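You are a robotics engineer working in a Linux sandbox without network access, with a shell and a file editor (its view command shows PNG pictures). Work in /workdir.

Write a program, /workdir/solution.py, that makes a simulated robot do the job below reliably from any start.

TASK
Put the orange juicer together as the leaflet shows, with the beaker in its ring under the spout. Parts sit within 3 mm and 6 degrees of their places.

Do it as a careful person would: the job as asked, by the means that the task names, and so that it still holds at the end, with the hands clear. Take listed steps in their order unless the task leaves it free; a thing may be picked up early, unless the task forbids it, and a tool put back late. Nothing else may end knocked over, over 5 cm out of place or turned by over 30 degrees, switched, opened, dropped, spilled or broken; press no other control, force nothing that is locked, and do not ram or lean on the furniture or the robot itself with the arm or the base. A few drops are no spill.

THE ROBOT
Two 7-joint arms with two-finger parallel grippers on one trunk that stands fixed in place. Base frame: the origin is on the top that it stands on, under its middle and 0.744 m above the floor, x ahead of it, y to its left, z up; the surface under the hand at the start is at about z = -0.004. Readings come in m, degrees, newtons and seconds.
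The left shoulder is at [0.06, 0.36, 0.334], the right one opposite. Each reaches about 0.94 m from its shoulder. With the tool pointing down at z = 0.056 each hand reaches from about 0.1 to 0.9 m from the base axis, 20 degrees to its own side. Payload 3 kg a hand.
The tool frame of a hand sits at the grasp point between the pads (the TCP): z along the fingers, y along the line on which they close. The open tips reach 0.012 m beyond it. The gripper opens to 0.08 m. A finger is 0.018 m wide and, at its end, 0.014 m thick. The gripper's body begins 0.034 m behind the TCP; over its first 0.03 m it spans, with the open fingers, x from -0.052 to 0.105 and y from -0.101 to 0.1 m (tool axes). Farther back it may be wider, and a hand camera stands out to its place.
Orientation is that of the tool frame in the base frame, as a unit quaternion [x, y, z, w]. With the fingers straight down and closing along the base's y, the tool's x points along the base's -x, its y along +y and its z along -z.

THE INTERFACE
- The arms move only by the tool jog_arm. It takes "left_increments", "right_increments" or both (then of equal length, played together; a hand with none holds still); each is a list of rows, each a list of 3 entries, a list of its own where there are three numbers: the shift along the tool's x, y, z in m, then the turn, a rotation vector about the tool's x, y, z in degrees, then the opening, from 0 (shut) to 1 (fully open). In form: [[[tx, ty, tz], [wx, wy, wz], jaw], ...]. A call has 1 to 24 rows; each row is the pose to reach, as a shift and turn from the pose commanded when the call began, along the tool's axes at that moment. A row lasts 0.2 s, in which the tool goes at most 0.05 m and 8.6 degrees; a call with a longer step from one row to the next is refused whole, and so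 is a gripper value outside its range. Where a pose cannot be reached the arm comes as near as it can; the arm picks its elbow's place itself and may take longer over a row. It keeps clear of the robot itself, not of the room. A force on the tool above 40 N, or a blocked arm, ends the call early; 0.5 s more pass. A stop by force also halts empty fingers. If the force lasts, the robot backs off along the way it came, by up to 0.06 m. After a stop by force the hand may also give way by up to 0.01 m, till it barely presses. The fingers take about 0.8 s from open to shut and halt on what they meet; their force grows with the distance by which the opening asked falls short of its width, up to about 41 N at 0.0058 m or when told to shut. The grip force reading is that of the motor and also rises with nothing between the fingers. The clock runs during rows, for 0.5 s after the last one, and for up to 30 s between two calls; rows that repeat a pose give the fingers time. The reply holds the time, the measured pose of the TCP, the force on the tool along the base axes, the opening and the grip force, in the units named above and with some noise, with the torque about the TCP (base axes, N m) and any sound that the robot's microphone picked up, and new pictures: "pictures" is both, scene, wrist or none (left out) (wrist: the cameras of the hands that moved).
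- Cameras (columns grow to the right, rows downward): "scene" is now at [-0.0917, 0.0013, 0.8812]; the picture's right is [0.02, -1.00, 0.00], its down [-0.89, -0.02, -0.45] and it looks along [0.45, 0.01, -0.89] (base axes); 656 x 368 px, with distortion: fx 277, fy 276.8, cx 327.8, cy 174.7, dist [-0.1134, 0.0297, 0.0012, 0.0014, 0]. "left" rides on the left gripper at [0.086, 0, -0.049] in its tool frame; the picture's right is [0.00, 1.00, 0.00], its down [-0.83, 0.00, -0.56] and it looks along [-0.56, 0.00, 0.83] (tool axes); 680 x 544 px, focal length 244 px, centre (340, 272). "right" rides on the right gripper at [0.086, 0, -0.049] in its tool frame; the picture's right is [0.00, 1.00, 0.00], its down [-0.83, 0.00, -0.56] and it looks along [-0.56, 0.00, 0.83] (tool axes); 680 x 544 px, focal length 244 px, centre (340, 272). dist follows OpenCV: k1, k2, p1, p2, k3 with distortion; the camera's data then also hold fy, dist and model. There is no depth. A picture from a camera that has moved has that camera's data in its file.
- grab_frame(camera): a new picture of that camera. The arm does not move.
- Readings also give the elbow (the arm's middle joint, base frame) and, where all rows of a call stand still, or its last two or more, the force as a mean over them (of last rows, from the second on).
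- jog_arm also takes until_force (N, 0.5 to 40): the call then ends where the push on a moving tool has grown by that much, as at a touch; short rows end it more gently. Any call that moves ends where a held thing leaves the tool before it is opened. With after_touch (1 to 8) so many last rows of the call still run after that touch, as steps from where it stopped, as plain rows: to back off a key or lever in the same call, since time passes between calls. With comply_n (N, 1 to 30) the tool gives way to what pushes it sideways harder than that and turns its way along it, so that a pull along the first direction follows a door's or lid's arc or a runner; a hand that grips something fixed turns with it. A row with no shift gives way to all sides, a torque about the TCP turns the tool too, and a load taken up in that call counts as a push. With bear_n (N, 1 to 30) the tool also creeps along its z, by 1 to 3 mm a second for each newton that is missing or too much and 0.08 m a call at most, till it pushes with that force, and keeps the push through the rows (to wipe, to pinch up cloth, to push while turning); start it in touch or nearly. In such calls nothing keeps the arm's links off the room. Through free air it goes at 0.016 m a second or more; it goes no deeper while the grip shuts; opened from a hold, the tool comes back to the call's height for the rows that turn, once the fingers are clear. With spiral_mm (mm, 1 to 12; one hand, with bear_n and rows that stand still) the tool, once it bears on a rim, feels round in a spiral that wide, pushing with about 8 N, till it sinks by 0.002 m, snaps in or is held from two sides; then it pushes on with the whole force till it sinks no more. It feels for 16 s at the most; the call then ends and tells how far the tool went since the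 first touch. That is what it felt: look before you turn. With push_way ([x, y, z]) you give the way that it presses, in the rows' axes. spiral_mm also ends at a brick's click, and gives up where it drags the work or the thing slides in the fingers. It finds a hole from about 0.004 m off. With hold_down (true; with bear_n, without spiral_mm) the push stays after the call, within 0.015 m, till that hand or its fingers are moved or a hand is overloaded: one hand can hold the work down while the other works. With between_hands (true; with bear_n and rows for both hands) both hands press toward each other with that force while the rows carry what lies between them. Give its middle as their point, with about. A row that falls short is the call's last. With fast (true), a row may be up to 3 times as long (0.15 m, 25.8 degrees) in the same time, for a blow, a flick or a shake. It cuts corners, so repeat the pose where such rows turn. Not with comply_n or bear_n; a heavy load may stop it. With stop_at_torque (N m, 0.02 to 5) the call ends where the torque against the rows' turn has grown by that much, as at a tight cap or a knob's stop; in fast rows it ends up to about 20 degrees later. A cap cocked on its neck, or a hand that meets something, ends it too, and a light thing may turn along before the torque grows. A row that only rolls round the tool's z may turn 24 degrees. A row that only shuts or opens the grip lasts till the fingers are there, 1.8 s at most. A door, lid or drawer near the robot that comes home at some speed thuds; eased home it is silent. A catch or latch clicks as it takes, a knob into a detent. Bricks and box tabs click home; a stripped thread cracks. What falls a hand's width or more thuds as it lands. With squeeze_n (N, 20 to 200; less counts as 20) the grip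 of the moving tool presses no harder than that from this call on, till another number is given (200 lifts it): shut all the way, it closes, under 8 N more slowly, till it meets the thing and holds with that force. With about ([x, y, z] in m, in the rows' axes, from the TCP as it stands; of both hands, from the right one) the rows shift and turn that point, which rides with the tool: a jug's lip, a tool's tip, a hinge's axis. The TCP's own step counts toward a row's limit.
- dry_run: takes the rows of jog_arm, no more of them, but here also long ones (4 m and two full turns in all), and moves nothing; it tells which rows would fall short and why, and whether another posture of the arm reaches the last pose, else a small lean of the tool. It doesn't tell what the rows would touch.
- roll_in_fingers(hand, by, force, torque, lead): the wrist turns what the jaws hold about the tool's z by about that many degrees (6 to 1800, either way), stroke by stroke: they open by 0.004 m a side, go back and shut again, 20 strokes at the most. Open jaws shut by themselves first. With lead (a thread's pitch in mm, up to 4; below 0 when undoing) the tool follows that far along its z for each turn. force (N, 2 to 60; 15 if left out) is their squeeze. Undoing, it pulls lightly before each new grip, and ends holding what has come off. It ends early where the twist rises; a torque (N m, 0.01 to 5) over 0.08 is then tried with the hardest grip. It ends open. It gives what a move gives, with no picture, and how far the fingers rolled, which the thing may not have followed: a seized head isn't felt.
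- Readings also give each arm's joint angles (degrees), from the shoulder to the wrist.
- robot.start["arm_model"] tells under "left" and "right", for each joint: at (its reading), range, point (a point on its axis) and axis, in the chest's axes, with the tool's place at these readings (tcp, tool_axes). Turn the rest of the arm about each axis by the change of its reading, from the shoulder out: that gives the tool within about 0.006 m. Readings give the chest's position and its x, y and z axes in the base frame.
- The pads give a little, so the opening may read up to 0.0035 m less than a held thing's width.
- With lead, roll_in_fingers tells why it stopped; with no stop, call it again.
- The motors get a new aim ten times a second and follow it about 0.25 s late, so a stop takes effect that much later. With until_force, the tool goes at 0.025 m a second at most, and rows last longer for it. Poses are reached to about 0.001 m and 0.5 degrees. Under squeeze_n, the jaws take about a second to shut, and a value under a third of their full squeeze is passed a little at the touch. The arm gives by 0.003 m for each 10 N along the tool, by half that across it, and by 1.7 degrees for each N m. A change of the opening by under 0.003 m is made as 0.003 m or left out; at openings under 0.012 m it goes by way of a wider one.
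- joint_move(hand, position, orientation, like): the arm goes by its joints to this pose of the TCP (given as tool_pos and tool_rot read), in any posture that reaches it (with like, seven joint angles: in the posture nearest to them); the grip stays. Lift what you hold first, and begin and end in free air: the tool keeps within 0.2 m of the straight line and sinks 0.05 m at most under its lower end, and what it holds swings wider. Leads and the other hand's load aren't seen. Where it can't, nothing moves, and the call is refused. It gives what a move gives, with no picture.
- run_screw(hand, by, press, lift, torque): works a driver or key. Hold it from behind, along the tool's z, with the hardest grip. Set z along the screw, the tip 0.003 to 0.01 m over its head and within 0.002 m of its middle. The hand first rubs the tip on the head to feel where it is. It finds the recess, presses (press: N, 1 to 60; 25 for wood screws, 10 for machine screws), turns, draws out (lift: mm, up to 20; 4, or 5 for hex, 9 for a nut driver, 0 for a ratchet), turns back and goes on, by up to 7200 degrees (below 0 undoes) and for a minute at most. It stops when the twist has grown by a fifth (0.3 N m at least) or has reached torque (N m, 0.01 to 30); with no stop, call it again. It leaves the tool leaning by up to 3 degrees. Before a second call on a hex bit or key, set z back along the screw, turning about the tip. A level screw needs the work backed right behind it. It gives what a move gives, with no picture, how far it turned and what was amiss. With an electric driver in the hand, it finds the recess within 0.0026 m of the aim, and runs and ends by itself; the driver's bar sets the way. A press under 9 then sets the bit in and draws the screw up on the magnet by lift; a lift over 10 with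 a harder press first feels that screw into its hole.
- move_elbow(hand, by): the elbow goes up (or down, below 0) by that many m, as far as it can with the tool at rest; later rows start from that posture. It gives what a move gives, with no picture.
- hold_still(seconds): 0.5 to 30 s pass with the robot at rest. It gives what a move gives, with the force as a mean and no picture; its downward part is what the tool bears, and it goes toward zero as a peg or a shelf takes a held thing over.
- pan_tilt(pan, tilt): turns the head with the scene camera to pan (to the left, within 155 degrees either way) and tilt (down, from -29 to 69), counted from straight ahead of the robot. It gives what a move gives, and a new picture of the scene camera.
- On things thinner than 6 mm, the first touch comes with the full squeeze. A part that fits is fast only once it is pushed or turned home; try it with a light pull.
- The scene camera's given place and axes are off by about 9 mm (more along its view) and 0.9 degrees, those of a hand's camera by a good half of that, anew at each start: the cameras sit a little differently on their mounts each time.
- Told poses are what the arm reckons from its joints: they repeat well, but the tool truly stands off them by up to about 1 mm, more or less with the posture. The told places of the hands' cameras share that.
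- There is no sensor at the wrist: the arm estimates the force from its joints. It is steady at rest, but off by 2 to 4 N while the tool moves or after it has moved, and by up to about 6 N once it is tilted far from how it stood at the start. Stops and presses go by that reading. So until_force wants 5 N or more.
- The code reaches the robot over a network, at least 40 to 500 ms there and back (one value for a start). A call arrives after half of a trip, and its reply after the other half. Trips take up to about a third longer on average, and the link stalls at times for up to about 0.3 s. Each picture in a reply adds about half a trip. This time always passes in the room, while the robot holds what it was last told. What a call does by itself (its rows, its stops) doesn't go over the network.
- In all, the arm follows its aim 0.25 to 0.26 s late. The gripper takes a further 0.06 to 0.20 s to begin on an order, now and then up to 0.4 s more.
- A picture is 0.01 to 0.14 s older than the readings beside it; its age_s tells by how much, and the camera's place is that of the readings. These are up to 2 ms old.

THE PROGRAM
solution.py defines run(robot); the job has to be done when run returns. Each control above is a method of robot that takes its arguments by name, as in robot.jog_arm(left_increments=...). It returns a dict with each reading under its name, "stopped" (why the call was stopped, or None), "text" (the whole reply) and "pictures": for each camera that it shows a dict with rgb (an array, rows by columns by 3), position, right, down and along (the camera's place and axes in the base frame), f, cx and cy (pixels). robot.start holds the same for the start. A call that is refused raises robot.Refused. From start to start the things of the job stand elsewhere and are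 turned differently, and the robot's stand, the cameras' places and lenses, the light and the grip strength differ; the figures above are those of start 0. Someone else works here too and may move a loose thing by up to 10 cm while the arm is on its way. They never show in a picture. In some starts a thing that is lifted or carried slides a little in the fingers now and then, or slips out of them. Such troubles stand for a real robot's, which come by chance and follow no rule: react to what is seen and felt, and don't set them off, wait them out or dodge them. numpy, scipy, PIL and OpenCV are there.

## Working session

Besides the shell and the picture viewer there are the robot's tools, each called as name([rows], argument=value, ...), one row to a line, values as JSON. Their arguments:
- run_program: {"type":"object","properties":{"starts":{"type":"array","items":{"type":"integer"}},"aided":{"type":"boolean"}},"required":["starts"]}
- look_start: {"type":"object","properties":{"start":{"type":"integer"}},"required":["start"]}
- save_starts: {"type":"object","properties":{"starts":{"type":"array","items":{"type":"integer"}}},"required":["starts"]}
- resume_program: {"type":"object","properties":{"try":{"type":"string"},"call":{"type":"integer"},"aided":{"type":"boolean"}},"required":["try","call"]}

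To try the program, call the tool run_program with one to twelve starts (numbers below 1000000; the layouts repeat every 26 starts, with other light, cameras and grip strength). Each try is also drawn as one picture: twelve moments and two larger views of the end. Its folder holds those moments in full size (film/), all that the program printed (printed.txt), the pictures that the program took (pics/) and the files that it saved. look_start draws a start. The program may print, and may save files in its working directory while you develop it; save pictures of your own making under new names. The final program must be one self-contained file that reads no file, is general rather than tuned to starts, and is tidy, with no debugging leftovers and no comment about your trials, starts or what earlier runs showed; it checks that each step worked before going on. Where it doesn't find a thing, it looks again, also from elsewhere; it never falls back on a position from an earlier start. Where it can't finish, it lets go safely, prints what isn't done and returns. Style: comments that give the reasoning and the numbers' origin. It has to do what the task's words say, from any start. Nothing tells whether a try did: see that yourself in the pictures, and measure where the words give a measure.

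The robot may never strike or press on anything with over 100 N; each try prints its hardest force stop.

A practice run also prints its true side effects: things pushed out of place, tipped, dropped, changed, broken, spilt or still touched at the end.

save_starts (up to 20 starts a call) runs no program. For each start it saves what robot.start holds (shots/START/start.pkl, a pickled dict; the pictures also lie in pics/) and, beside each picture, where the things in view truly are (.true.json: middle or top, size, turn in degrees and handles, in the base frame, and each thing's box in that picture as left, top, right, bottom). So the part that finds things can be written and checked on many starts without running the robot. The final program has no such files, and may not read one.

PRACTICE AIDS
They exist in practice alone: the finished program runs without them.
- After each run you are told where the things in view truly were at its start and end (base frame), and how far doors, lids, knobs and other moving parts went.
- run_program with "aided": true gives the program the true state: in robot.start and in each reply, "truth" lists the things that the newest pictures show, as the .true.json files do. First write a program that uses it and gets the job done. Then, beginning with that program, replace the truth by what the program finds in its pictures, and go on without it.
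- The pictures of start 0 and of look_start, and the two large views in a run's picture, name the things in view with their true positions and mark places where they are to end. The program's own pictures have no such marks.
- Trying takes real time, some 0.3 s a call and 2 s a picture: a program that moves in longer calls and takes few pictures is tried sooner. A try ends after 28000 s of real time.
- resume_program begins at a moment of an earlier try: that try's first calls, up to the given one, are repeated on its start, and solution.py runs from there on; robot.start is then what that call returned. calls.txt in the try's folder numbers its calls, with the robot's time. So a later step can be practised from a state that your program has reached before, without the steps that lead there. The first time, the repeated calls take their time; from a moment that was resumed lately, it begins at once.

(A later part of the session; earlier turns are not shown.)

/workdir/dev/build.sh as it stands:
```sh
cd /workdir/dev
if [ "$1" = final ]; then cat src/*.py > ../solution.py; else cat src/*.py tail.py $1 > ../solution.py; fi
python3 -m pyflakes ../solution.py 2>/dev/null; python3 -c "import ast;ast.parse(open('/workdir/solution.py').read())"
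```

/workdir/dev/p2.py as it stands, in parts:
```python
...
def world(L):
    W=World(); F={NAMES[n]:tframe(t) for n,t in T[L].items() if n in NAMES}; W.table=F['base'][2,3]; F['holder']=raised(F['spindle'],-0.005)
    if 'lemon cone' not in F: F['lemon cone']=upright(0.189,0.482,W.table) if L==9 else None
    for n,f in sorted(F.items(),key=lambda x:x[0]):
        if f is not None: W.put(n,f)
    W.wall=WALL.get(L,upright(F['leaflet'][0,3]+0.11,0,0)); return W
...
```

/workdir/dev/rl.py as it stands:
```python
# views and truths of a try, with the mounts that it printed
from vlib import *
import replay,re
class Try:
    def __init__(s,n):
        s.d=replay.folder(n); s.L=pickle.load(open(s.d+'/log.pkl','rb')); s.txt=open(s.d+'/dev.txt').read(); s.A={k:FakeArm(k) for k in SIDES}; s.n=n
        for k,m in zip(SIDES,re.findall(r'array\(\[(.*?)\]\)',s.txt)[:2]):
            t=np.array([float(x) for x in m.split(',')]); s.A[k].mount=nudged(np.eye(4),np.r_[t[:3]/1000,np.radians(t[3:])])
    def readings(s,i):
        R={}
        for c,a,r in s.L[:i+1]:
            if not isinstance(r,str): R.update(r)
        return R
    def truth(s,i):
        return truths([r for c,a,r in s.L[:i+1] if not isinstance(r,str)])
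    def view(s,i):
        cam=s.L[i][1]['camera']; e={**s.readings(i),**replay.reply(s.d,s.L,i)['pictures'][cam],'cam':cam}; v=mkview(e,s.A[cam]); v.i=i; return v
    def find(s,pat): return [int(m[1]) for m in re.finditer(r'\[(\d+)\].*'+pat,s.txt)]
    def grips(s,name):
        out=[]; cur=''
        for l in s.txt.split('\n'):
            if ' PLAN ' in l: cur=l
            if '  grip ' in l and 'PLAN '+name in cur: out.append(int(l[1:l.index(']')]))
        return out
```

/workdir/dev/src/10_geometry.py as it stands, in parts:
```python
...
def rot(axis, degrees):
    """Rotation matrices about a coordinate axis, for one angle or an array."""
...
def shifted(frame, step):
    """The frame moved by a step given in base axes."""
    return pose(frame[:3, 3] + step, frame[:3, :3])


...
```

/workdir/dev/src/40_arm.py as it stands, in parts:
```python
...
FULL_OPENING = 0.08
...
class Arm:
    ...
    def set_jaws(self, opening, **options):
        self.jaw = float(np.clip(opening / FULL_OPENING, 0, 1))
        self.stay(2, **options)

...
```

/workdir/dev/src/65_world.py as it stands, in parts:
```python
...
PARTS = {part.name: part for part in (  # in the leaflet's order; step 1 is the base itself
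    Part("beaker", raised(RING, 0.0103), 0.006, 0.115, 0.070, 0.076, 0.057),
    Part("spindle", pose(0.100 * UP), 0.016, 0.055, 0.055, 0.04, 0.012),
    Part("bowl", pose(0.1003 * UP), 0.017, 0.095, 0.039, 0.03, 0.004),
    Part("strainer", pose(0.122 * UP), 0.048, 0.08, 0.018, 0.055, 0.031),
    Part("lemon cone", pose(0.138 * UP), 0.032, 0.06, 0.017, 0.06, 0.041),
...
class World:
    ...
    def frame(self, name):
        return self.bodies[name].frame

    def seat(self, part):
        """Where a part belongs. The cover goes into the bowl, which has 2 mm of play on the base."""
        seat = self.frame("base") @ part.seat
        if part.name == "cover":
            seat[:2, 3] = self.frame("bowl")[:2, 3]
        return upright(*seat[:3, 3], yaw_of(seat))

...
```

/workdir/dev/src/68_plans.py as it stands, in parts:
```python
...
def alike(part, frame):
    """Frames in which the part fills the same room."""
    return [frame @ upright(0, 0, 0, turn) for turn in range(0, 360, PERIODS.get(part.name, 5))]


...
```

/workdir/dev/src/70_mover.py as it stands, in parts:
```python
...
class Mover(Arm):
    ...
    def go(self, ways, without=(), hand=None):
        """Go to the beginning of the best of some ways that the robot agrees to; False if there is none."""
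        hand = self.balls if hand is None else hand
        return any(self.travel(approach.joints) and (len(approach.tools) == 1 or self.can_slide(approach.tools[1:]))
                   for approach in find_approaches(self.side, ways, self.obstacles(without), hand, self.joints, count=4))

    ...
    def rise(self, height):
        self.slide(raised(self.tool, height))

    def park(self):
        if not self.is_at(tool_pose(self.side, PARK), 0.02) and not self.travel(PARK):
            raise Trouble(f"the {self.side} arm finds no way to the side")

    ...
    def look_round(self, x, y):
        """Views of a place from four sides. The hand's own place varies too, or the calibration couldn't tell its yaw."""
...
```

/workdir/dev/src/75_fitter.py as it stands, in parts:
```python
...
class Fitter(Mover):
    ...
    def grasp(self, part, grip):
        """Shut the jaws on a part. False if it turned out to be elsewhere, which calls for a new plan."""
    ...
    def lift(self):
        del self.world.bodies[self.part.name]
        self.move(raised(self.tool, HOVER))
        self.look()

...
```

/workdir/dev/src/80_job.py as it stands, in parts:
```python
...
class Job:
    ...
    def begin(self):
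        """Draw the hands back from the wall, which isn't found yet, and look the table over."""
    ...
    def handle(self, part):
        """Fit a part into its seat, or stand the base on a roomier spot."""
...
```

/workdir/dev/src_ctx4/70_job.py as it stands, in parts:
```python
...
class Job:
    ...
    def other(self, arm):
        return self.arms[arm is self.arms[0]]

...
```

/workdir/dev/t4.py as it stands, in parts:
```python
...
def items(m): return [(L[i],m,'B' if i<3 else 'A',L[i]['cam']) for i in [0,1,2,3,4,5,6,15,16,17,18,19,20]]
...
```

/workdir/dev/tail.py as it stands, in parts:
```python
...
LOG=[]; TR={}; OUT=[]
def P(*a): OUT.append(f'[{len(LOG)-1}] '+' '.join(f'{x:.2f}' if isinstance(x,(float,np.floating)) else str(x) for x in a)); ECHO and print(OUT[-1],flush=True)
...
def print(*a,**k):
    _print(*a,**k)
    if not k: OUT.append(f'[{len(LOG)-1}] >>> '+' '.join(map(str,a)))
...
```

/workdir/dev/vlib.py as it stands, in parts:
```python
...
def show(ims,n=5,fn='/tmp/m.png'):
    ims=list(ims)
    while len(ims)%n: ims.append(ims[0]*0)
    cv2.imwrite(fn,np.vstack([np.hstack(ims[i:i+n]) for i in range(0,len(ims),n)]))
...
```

```bash
cd /workdir/dev && cat replay.py events.py s2.py calls.py; ls ../runs/025_start65 ../runs/025_start65/pics | head -40; python3 s2.py 025
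```

```text
# replays a try's replies into the current source; stops where the calls differ
import glob,sys,os,pickle
def source(): return ''.join(open(f).read() for f in sorted(glob.glob('/workdir/dev/src/*.py'))+['/workdir/dev/tail.py'])
class End(BaseException): pass
def folder(n): return glob.glob(f'/workdir/runs/*{n}')[-1]
def reply(d,L,i):
    import cv2
    c,a,r=L[i]; r=dict(r); r['pictures']={k:dict(p) for k,p in r['pictures'].items()}
    for k,p in r['pictures'].items():
        fs=sorted(glob.glob(f'{d}/pics/*_{k}.png')); n=sum(1 for e in L[:i] if not isinstance(e[2],str) and k in e[2]['pictures'])
        n-=sum(1 for e in L if not isinstance(e[2],str) and k in e[2]['pictures'])-len(fs)
        p['file']=fs[n] if fs else None
        p['rgb']=cv2.imread(fs[n])[...,::-1].copy() if fs and n>=0 else None
    return r
class Robot:
    class Refused(Exception): pass
    def __init__(s,n,upto=10**9): s.d=folder(n); s.L=pickle.load(open(s.d+'/log.pkl','rb')); s.i=0; s.start=reply(s.d,s.L,0); s.upto=upto
    def __getattr__(s,c):
        def f(**a):
            s.i+=1
            if s.i>=len(s.L) or s.i>s.upto or s.L[s.i][0]!=c: raise End(f'at {s.i}: {c}')
            if isinstance(s.L[s.i][2],str): raise s.Refused(s.L[s.i][2])
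            return reply(s.d,s.L,s.i)
        return f
def replay(n,upto=10**9,own=False,echo=True):
    src=open(folder(n)+'/solution.py').read() if own else source(); fn=f'/tmp/rp{os.getpid()}.py'; open(fn,'w').write(src)
    import importlib.util; sp=importlib.util.spec_from_file_location('rp',fn); m=importlib.util.module_from_spec(sp); sys.modules['rp']=m; sp.loader.exec_module(m)
    m.ECHO=echo; R=Robot(n,upto); jobs=[]; m.wrap(m.Job,'__init__',lambda r,b,j,*a:jobs.append(j)); m.note('start',{},R.start)
    try: m._run(R)
    except End as e: print('END',e)
    return m,jobs[0]
if __name__=='__main__': replay(sys.argv[1],own='own' in sys.argv)
# true slides in the hand, slips, and things moved by someone else
from vlib import *
np.set_printoptions(precision=0)
for d in sorted(sum((glob.glob(f'/workdir/runs/{a}*') for a in sys.argv[1:]),[])):
    L=pickle.load(open(d+'/log.pkl','rb')); R={}; last={}; hold=None; n0=d.split('start')[1]; fell={}
    tr=lambda r:{NAMES[t['name']]:t for t in ([] if isinstance(r,str) else r.get('truth',[])) if t['name'] in NAMES}
    for i,(c,a,r) in enumerate(L):
        if isinstance(r,str): continue
        R.update(r); T=tr(r)
        tools={s:pose(R[s+'_tool_pos'],Rotation.from_quat(R[s+'_tool_rot']).as_matrix()) for s in SIDES}
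        s=[s for s in SIDES if R[s+'_grasp_force']>15 and R[s+'_grip_width']>0.002]
        st=r.get('stopped') or ''; how=c[:3]+''.join('+'+k[:3] for k in a if k in('spiral_mm','bear_n','until_force'))
        if st and 'as much as' not in st and 'left the tool' not in st and 'spiral_mm' not in a: print(n0,i,'STOP',how,hold and hold[0],st[:130])
        if 'left the tool' in st and hold:
            end=[tr(x[2])[hold[0]] for x in L[i:i+14] if hold[0] in tr(x[2])]
            print(n0,i,'SLIP',how,hold[0],f"{R['time']-hold[2]:.0f}s F{hold[4]:.0f} w{R[hold[3]+'_grip_width']*1000:.0f} at",placed(tools[hold[3]],hold[1])*1000,'->',*[(np.array(e['centre'])*1000).__str__()+str(e['tilt']) for e in end[:1]+end[-1:]]); fell[hold[0]]=i; hold=None; continue
        if s and T:
            n=hold[0] if hold else min(T,key=lambda n:np.linalg.norm(T[n]['centre']-tools[s[0]][:3,3]))
            if n in T:
                p=placed(inverse(tools[s[0]]),T[n]['centre'])
                if hold and np.linalg.norm(p-hold[1])>0.0022: print(n0,i,'slide',n,how,(p-hold[1])*1000,'tilt',T[n]['tilt'],round(180-tilt_of(tools[s[0]])),'w',R[s[0]+'_grip_width'])
                hold=(n,p,hold[2] if hold else R['time'],s[0],R[s[0]+'_grasp_force']); last.pop(n,None); T.pop(n)
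        elif not s: hold=None
        for n,t in T.items():
            if n in last and np.linalg.norm(np.subtract(t['centre'],last[n][0]['centre']))>0.004:
                if i>fell.get(n,-99)+14: print(n0,last[n][1],i,'MOVED',n,np.array(last[n][0]['centre'])*1000,np.array(t['centre'])*1000,t['tilt'])
                fell[n]=i
            last[n]=(t,i)
from vlib import *
np.set_printoptions(precision=0)
for d in sorted(sum((glob.glob(f'/workdir/runs/{a}*') for a in sys.argv[1:]),[])):
    L=pickle.load(open(d+'/log.pkl','rb')); out=[]
    for i,(c,a,r) in enumerate(L):
        if 'squeeze_n' in a:
            sd=list(a)[0].split('_')[0]; n=min(r['truth'],key=lambda t:np.linalg.norm(np.subtract(t['centre'],r[sd+'_tool_pos']))); e='ok'
            for k in range(i+1,len(L)):
                c2,a2,r2=L[k]
                if isinstance(r2,str) or c2 in('grab_frame','dry_run'): continue
                if c2=='jog_arm' and list(a2.values())[0][0][2]>0: e=f"{r2['time']-r['time']:.0f}s"; break
                if 'left the' in (r2['stopped'] or '') or r2[sd+'_grip_width']<0.002: e=f"SLIP+{k-i}:{r2['time']-r['time']:.1f}s:{(r2['stopped'] or '')[11:16]}"; break
            out.append(f"{NAMES[n['name']][:3]} {e}")
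    print(d[-2:],', '.join(out))
import sys,pickle,numpy as np
from replay import folder
L=pickle.load(open(folder(sys.argv[1])+'/log.pkl','rb')); sd=sys.argv[4]; nm=sys.argv[5] if len(sys.argv)>5 else '@'
for i in range(int(sys.argv[2]),int(sys.argv[3])+1):
    c,a,r=L[i]
    if isinstance(r,str): print(i,c,np.round(a.get('position',0),3),np.round(a.get('like',0)),r); continue
    t=[(x['centre'],x['yaw'],x['tilt']) for x in r.get('truth',[]) if nm in x['name']]
    print(i,c,{k:(len(v) if 'incr' in k else v) for k,v in a.items() if k not in('position','orientation','like','hand','camera','seconds')},*[r.get(k) for k in ('time',sd+'_tool_pos',sd+'_grip_width',sd+'_force')+((sd+'_joint angles',) if nm=='q' else ()) if k in r],*t,(r.get('stopped') or '')[:70], r['text'][:400] if c=='dry_run' else '')
../runs/025_start65:
calls.txt
dev.txt
film
film.png
log.pkl
pics
printed.txt
solution.py

../runs/025_start65/pics:
000_left.json
000_left.png
000_right.json
000_right.png
000_scene.json
000_scene.png
010_left.json
010_left.png
014_left.json
014_left.png
018_left.json
018_left.png
022_left.json
022_left.png
035_right.json
035_right.png
039_right.json
039_right.png
043_right.json
043_right.png
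047_right.json
047_right.png
059_left.json
059_left.png
063_left.json
063_left.png
066_left.json
066_left.png
077_left.json
65 bea SLIP+1:1.9s:row 5
66 bea SLIP+1:1.3s:row 4, bea 23s, spi SLIP+1:1.2s:row 4, spi 105s, bow 25s, str 22s, lem 36s, ora SLIP+1:1.6s:row 5
67 bea 26s, spi SLIP+1:1.4s:row 4, spi 33s, bow 29s, str 58s, lem SLIP+1:1.4s:row 4, lem SLIP+1:1.5s:row 5, lem SLIP+1:1.8s:row 5, lem SLIP+1:1.4s:row 4, lem 45s, ora 20s, cov SLIP+1:1.6s:row 5, cov 26s
68 bea 25s, spi 21s, bow 28s, str 23s, lem 33s, ora SLIP+4:5.0s:ght h, ora SLIP+1:1.6s:row 5
69 bea 29s, spi 24s, bow 26s, str 27s, lem 30s, ora 28s, cov 27s
70 bea 22s, spi SLIP+1:1.3s:row 4, spi 19s, bow 77s, str 45s, lem 18s, ora SLIP+4:4.7s:ght h
71 bea 25s, spi 20s, bow 28s, str 31s, lem 30s, ora 19s, cov 25s
72 bea SLIP+5:5.6s:ght h
73 bea 30s, spi 23s, bow 27s, str 28s, lem 37s, ora 25s, cov 33s
74 bea 25s, spi 18s, bow 32s, str 22s, lem 37s, ora 22s, cov 24s
76 bea 28s, spi 19s, bow 23s, str 23s, lem 24s, ora 26s, cov 25s
77 bas 7s, bea 26s, spi 21s, bow 27s, str 44s, lem 25s, ora SLIP+1:1.6s:row 5, ora 22s, cov 23s
```

View /workdir/start0/pics/000_scene.png

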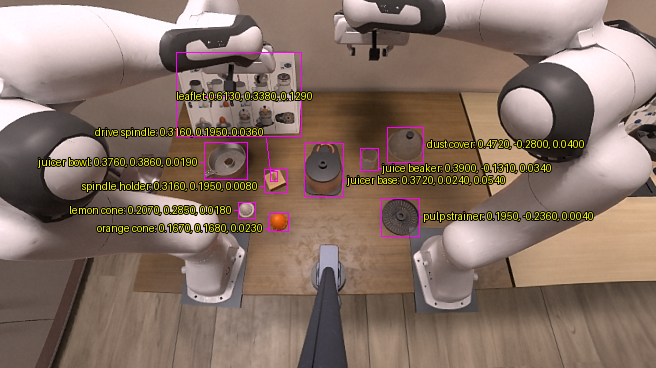

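```bash
cd /workdir/dev && export OMP_NUM_THREADS=1; python3 events.py 025 | grep -v MOVED | cut -c1-200; python3 calls.py 025_start65 50 58 left beaker | cut -c1-330;  python3 calls.py 025_start65 50 58 right beaker | cut -c1-330
```

```text
65 54 SLIP jog beaker 2s F27 w0 at [295. -18. 102.] -> [218. -32.  22.]88 [218. -32.  22.]88
66 50 SLIP jog beaker 1s F30 w1 at [298. -20.  99.] -> [293. -25.  30.]0 [293. -25.  30.]0
66 82 slide beaker joi [1. 1. 1.] tilt 8 9 w 0.0559
66 112 SLIP jog spindle 1s F30 w0 at [256. 176. 100.] -> [256. 178.  32.]0 [256. 177.  32.]0
66 326 SLIP jog orange cone 2s F30 w25 at [442. -97.  89.] -> [ 527. -142.   16.]118 [ 555. -124.   15.]119
67 116 SLIP jog spindle 1s F30 w0 at [152. 105.  99.] -> [153. 106.  31.]1 [152. 106.  31.]0
67 224 slide strainer joi [ 1. -0.  2.] tilt 8 27 w 0.0302
67 265 SLIP jog lemon cone 1s F30 w1 at [420. 212.  79.] -> [421. 210.  12.]0 [421. 210.  12.]0
67 294 SLIP jog lemon cone 2s F30 w0 at [421. 210.  82.] -> [426. 206.  12.]0 [426. 206.  12.]0
67 323 SLIP jog lemon cone 2s F30 w26 at [426. 206.  82.] -> [423. 240.  13.]2 [424. 238.  12.]0
67 352 SLIP jog lemon cone 1s F30 w5 at [423. 238.  80.] -> [434. 240.  12.]0 [434. 240.  12.]0
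67 469 SLIP jog cover 2s F30 w0 at [ 456. -225.  105.] -> [ 391. -215.   39.]5 [ 384. -214.   35.]0
68 235 SLIP joi orange cone 5s F44 w12 at [ 363. -128.  120.] -> [ 375. -147.   21.]0 [ 375. -147.   21.]0
68 270 SLIP jog orange cone 2s F44 w5 at [ 461. -134.   91.] -> [531. -23.  22.]96 [526. -18.  17.]119
68 423 STOP jog+unt None stopped in row 4 (right hand): the force on the tool passed its limit at 40 N (the readings are from after the stop); the commande
70 62 STOP jog+unt beaker stopped in row 2 (right hand): the force on the tool passed its limit at 40 N (the readings are from after the stop); the commande
70 83 SLIP jog spindle 1s F30 w0 at [248. 276. 104.] -> [249. 277.  35.]0 [249. 277.  35.]0
70 208 slide strainer joi [-2.  0.  3.] tilt 35 36 w 0.0304
70 218 slide strainer jog+unt [-1.  1.  5.] tilt 0 2 w 0.0302
70 286 SLIP joi orange cone 5s F30 w0 at [306. 156. 239.] -> [313. 374.  21.]108 [193. 403.  18.]119
77 204 slide strainer jog+unt [-0. -0.  4.] tilt 0 0 w 0.03
77 217 STOP jog+bea strainer stopped in row 7 (right hand): the force on the tool passed its limit at 89 N (the readings are from after the stop); the commande
77 269 SLIP jog orange cone 2s F39 w16 at [461. -88.  89.] -> [ 464. -102.   19.]0 [ 464. -102.   19.]0
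50 hold_still {} 128.1 [0.2953, -0.0182, 0.0638] 0.076 [-0.3, -1.0, -1.0] ([0.296, -0.017, 0.032], -109.0, 0)  
51 grab_frame {} ([0.296, -0.017, 0.032], -109.0, 0)  
52 jog_arm {'left_increments': 2, 'until_force': 10} 130.4 [0.2952, -0.0182, 0.0647] 0.076 [-1.6, -1.4, -0.9] ([0.296, -0.017, 0.032], -109.0, 0)  
53 jog_arm {'left_increments': 2, 'squeeze_n': 40} 132.7 [0.2952, -0.0182, 0.0646] 0.056 [-1.5, -1.4, -0.7] ([0.295, -0.018, 0.032], -109.0, 0)  
54 jog_arm {'left_increments': 5} 134.6 [0.2949, -0.0182, 0.1342] 0.0 [-0.8, 0.0, 1.2] ([0.218, -0.032, 0.022], -82.0, 88) stopped in row 5 (left hand): the held thing left the tool; the comman 
55 hold_still {} 137.0 [0.2951, -0.0182, 0.134] 0.0 [-0.9, -0.1, 1.3] ([0.218, -0.032, 0.022], -82.0, 88)  
56 jog_arm {'left_increments': 6} 139.1 [0.2953, -0.0178, 0.2343] 0.0 [-1.1, -0.1, -0.6] ([0.218, -0.032, 0.022], -82.0, 88)  
57 jog_arm {'left_increments': 2} 141.1 [0.2953, -0.0178, 0.234] 0.08 [-1.1, -0.1, -0.5] ([0.218, -0.032, 0.022], -82.0, 88)  
58 joint_move {} 144.9 [0.2945, 0.0311, 0.31] 0.08 [-1.0, -1.8, 0.3] ([0.218, -0.032, 0.022], -82.0, 88)  
50 hold_still {} 128.1 [-0.2552, -0.7355, 0.3052] 0.08 [0.4, 0.3, -0.3] ([0.296, -0.017, 0.032], -109.0, 0)  
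51 grab_frame {} ([0.296, -0.017, 0.032], -109.0, 0)  
52 jog_arm {'left_increments': 2, 'until_force': 10} 130.4 [-0.2552, -0.7356, 0.3052] 0.08 [0.4, 0.3, -0.3] ([0.296, -0.017, 0.032], -109.0, 0)  
53 jog_arm {'left_increments': 2, 'squeeze_n': 40} 132.7 [-0.2552, -0.7355, 0.3052] 0.08 [0.4, 0.4, -0.3] ([0.295, -0.018, 0.032], -109.0, 0)  
54 jog_arm {'left_increments': 5} 134.6 [-0.2552, -0.7355, 0.3052] 0.08 [0.5, 0.3, -0.3] ([0.218, -0.032, 0.022], -82.0, 88) stopped in row 5 (left hand): the held thing left the tool; the comman 
55 hold_still {} 137.0 [-0.2553, -0.7355, 0.3052] 0.08 [0.5, 0.3, -0.3] ([0.218, -0.032, 0.022], -82.0, 88)  
56 jog_arm {'left_increments': 6} 139.1 [-0.2552, -0.7355, 0.3052] 0.08 [0.5, 0.3, -0.4] ([0.218, -0.032, 0.022], -82.0, 88)  
57 jog_arm {'left_increments': 2} 141.1 [-0.2552, -0.7355, 0.3052] 0.08 [0.5, 0.3, -0.4] ([0.218, -0.032, 0.022], -82.0, 88)  
58 joint_move {} 144.9 [-0.2552, -0.7356, 0.3053] 0.08 [0.3, 0.6, -0.1] ([0.218, -0.032, 0.022], -82.0, 88)  
```

```bash
cd /workdir/dev && export OMP_NUM_THREADS=1; cat > f1.py <<'E'
from rl import *
ims=[]
for n,c in ((65,54),(66,326),(68,270),(70,286),(72,58)):
    T=Try(f'025_start{n}'); idx=[i for i in range(c,min(c+30,len(T.L))) if T.L[i][0]=='grab_frame'][:3]
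    print(n,idx)
    for i in idx:
        v=T.view(i); ims.append(cv2.resize(((v.rgb[...,::-1]/255.)**0.7*255).astype(np.uint8),(600,480)))
show(ims[:9],3); show(ims[9:],3,'/tmp/m2.png')
E
python3 f1.py
```

```text
65 [60, 63, 66]
66 [332, 335, 338]
68 [276, 279, 282]
70 [293, 297, 300]
72 [58, 67, 71]
```

View /tmp/m.png

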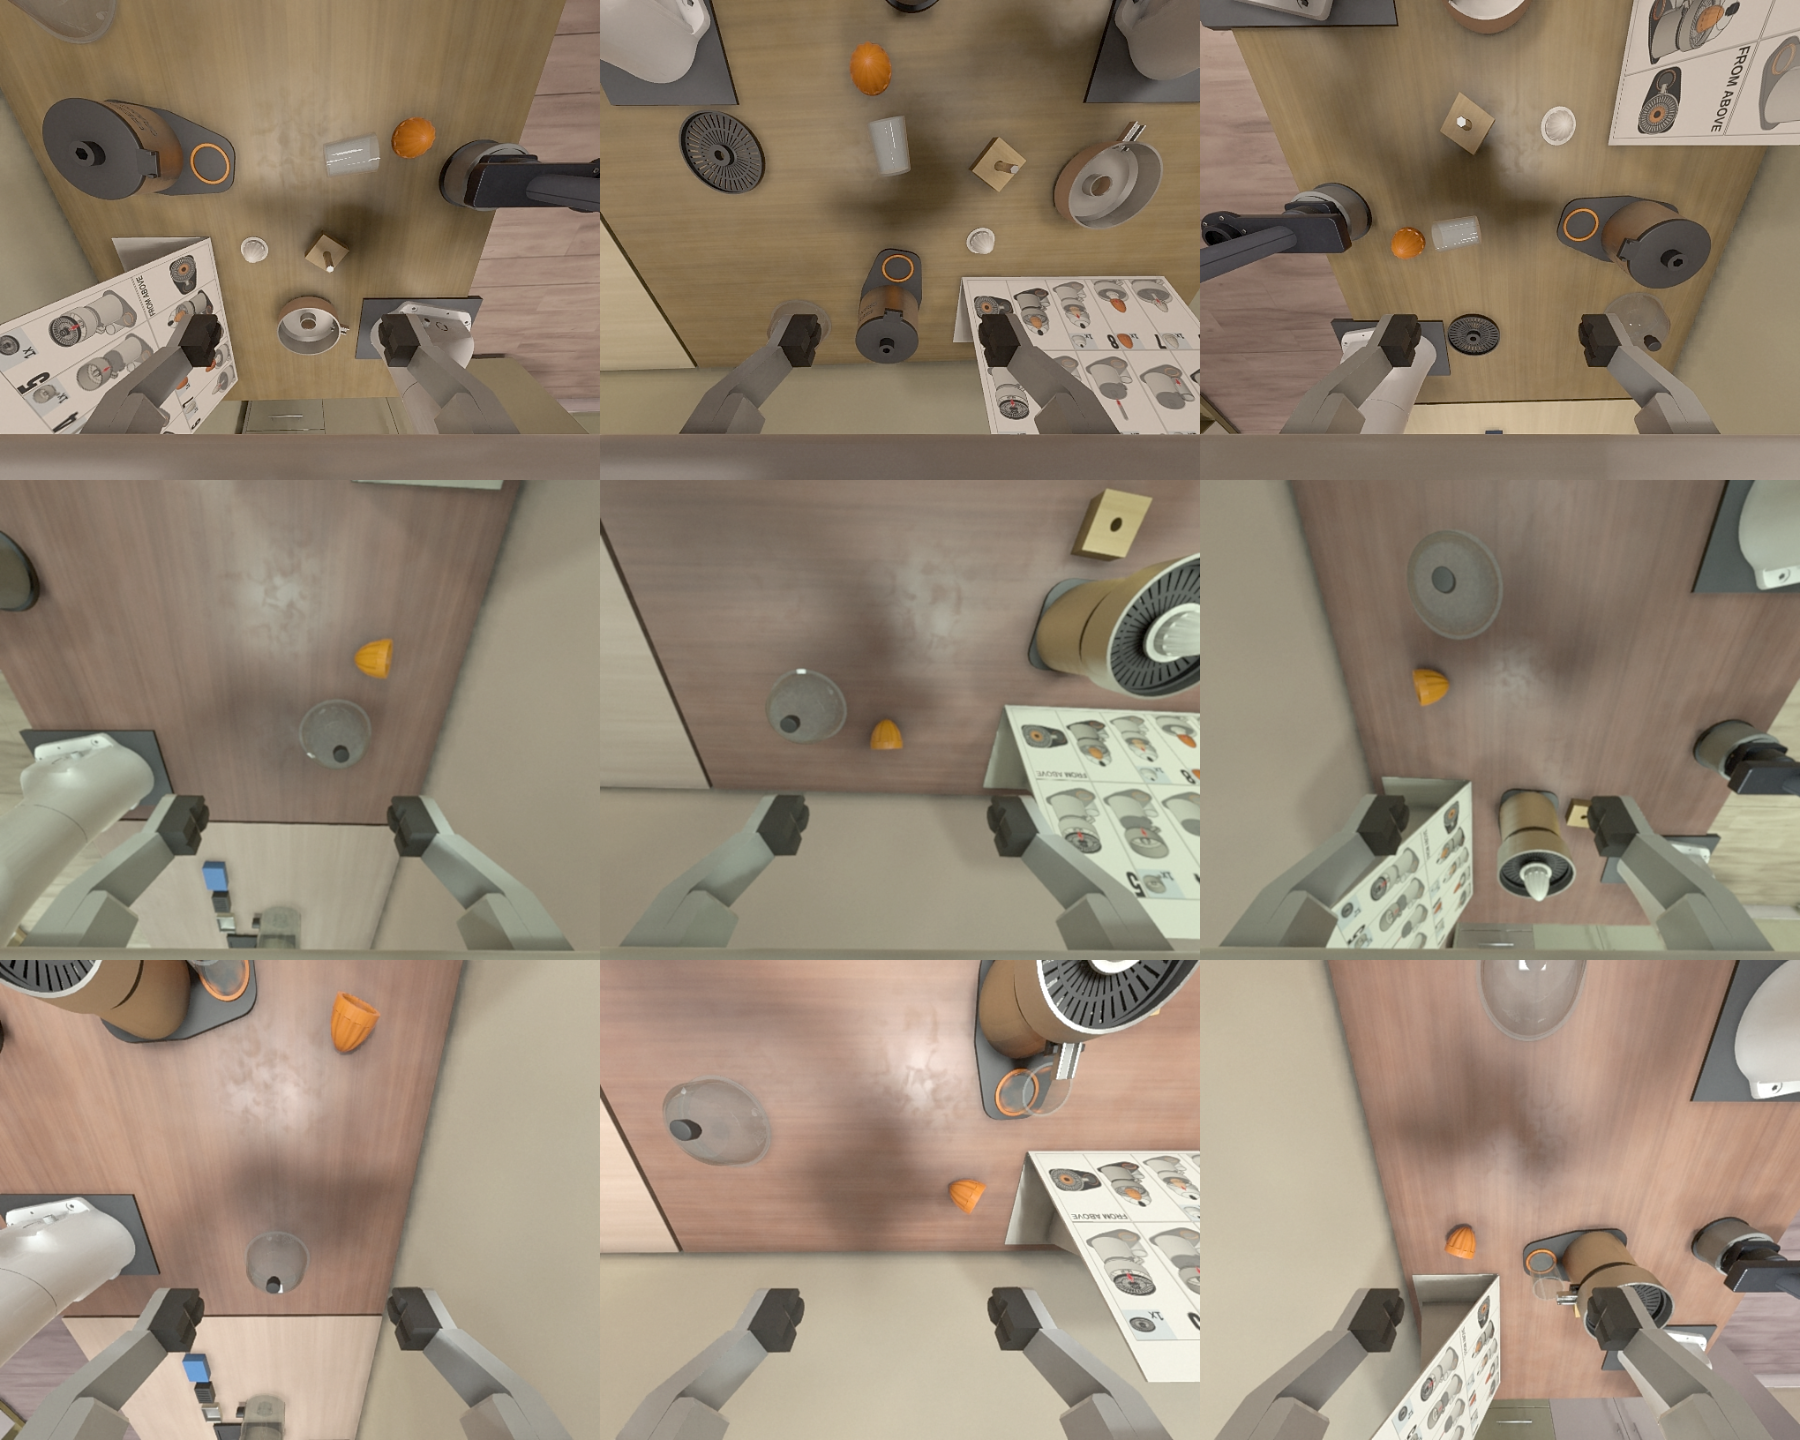

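```bash
cd /workdir/dev && export OMP_NUM_THREADS=1; cat > f2.py <<'E'
from rl import *
for n,c,nm in ((65,54,'beaker'),(66,326,'orange'),(68,270,'orange'),(70,286,'orange'),(72,58,'beaker')):
    T=Try(f'025_start{n}'); out=[]; last=-9
    for i in range(c,min(c+70,len(T.L))):
        r=T.L[i][2]
        if isinstance(r,str) or 'time' not in r: continue
        for t in r.get('truth',[]):
            if nm in t['name'] and r['time']>last+2: last=r['time']; out.append(f"{r['time']:.0f}:{t['centre'][0]*1000:.0f},{t['centre'][1]*1000:.0f},{t['centre'][2]*1000:.0f}/{t['yaw']:.0f}/{t['tilt']}")
    print(n,*out[:36])
print(t)
E
python3 f2.py
```

```text
65 135:218,-32,22/-82/88 137:218,-32,22/-82/88 139:218,-32,22/-82/88 145:218,-32,22/-82/88 150:218,-32,22/-82/88 155:218,-32,22/-82/88 160:218,-32,22/-82/88
66 559:527,-142,16/-65/118 562:555,-124,15/-97/119 565:555,-124,15/-97/119 573:555,-124,15/-97/119 577:555,-124,15/-97/119 580:555,-124,15/-97/119 584:555,-124,15/-97/119 588:555,-124,15/-97/119 591:555,-124,15/-97/119 593:555,-124,15/-97/119 597:555,-125,15/-96/118 602:554,-125,15/-97/119 604:554,-125,15/-97/119 607:554,-125,15/-97/119 612:554,-125,15/-97/119 614:554,-125,15/-97/119 617:554,-125,15/-97/119 620:554,-125,15/-97/119 626:554,-125,15/-97/119 628:554,-125,15/-97/119 631:554,-125,15/-97/119 634:554,-125,15/-97/119 638:554,-125,15/-97/119 640:554,-125,15/-97/119 643:554,-125,15/-97/119 645:554,-125,15/-97/119 648:554,-125,15/-97/119 651:555,-125,15/-96/118 654:555,-128,15/-96/117 657:554,-124,15/-97/119 662:554,-124,15/-97/119
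68 455:531,-23,22/-53/96 458:526,-18,17/-117/119 461:526,-18,17/-117/119 468:526,-18,17/-117/119 472:526,-18,17/-117/119 477:526,-18,17/-117/119 481:526,-18,17/-117/119 485:526,-18,17/-117/119 488:526,-18,17/-117/119 491:526,-18,17/-117/119 496:526,-18,17/-117/119 499:526,-18,17/-117/119 504:526,-18,17/-117/119 508:526,-18,17/-117/119 513:526,-18,17/-117/119 516:526,-18,17/-117/119 519:526,-18,17/-117/119 522:526,-18,17/-117/119 524:526,-18,17/-117/119 529:526,-17,17/-120/118 531:526,-18,16/-120/119 534:518,-16,17/-148/119 537:518,-16,17/-148/119 540:518,-16,17/-148/119 544:518,-16,17/-148/119 549:518,-16,17/-148/119 551:518,-16,17/-148/119 555:518,-16,17/-148/119 557:518,-16,17/-148/119 560:518,-16,17/-148/119 562:518,-16,17/-148/119 567:518,-17,17/-147/119 569:518,-17,16/-147/119
70 474:313,374,21/-53/108 478:193,403,18/-107/119 482:193,403,18/-107/119 484:193,403,18/-107/119 489:193,403,18/-107/119 493:193,403,18/-107/119 497:193,403,18/-107/119 500:193,403,18/-107/119
72 131:408,158,192/104/6 134:516,70,20/-87/88 136:516,70,20/-87/88 140:516,70,20/-87/88 142:516,70,20/-87/88 147:516,70,20/-87/88 151:516,70,20/-87/88 155:516,70,20/-87/88 160:516,70,20/-87/88
{'name': 'leaflet', 'centre': [0.59, 0.38, 0.125], 'size': [0.42, 0.193, 0.265], 'yaw': -94.0, 'tilt': 0, 'foot_top_z': [-0.007, 0.258]}
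```

```bash
cd /workdir/dev && cp -r src src_ctx5 && cat > e5.py <<'E'
def _run(robot):
    job=Job(robot); job.begin(); world=job.world
    rng=np.random.default_rng(int(abs(world.frame('base')[0,3])*1e7))
    k=int(rng.choice([0,0,0,1,2,3,4,5])); parts=list(PARTS.values()); cases=[]
    for i,part in enumerate(parts):
        try:
            if i<k: job.handle(part); continue
            plan=job.plan(part); arm=plan.arm; arm.other.park()
            if not arm.grasp(part,plan.grip) and not arm.grasp(part,plan.grip): continue
            try:
                arm.lift()
                for _ in range(8):
                    r=rng.choice([rng.uniform(0,0.03),rng.uniform(0.03,0.12),rng.uniform(0.08,0.2)]); a=rng.uniform(0,360)
                    f=shifted(world.seat(part),r*rot(Z,a)[:,0]); f[2,3]=max(f[2,3]+part.lift,0.13) if i==k else [0.13,0.13,0.19,0.19,0.19,0.2][k]
                    if arm.go([([s@arm.grip],0) for s in alike(part,f)]): break
                f=arm.held; arm.part=None
            except Slip as s: f=s.frame; arm.rise(0.1)
            arm.set_jaws(FULL_OPENING); arm.rise(0.04); i0=len(LOG)
            arm.look_round(*f[:2,3])
            cases.append((part.name,f,i0,len(LOG),{n:b.frame for n,b in world.bodies.items()},list(world.installed),world.table,world.wall))
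            P('DROP',part.name,k,TR[part.name]['centre'],TR[part.name]['tilt'])
        except Trouble as t:
            P('TROUBLE',t)
            for arm in job.arms: arm.part=None; arm.set_jaws(FULL_OPENING); arm.rise(0.05)
            if i<k: k=i
    pickle.dump(cases,open('cases.pkl','wb'))
E
sh build.sh e5.py
```

```text
(no output)
```

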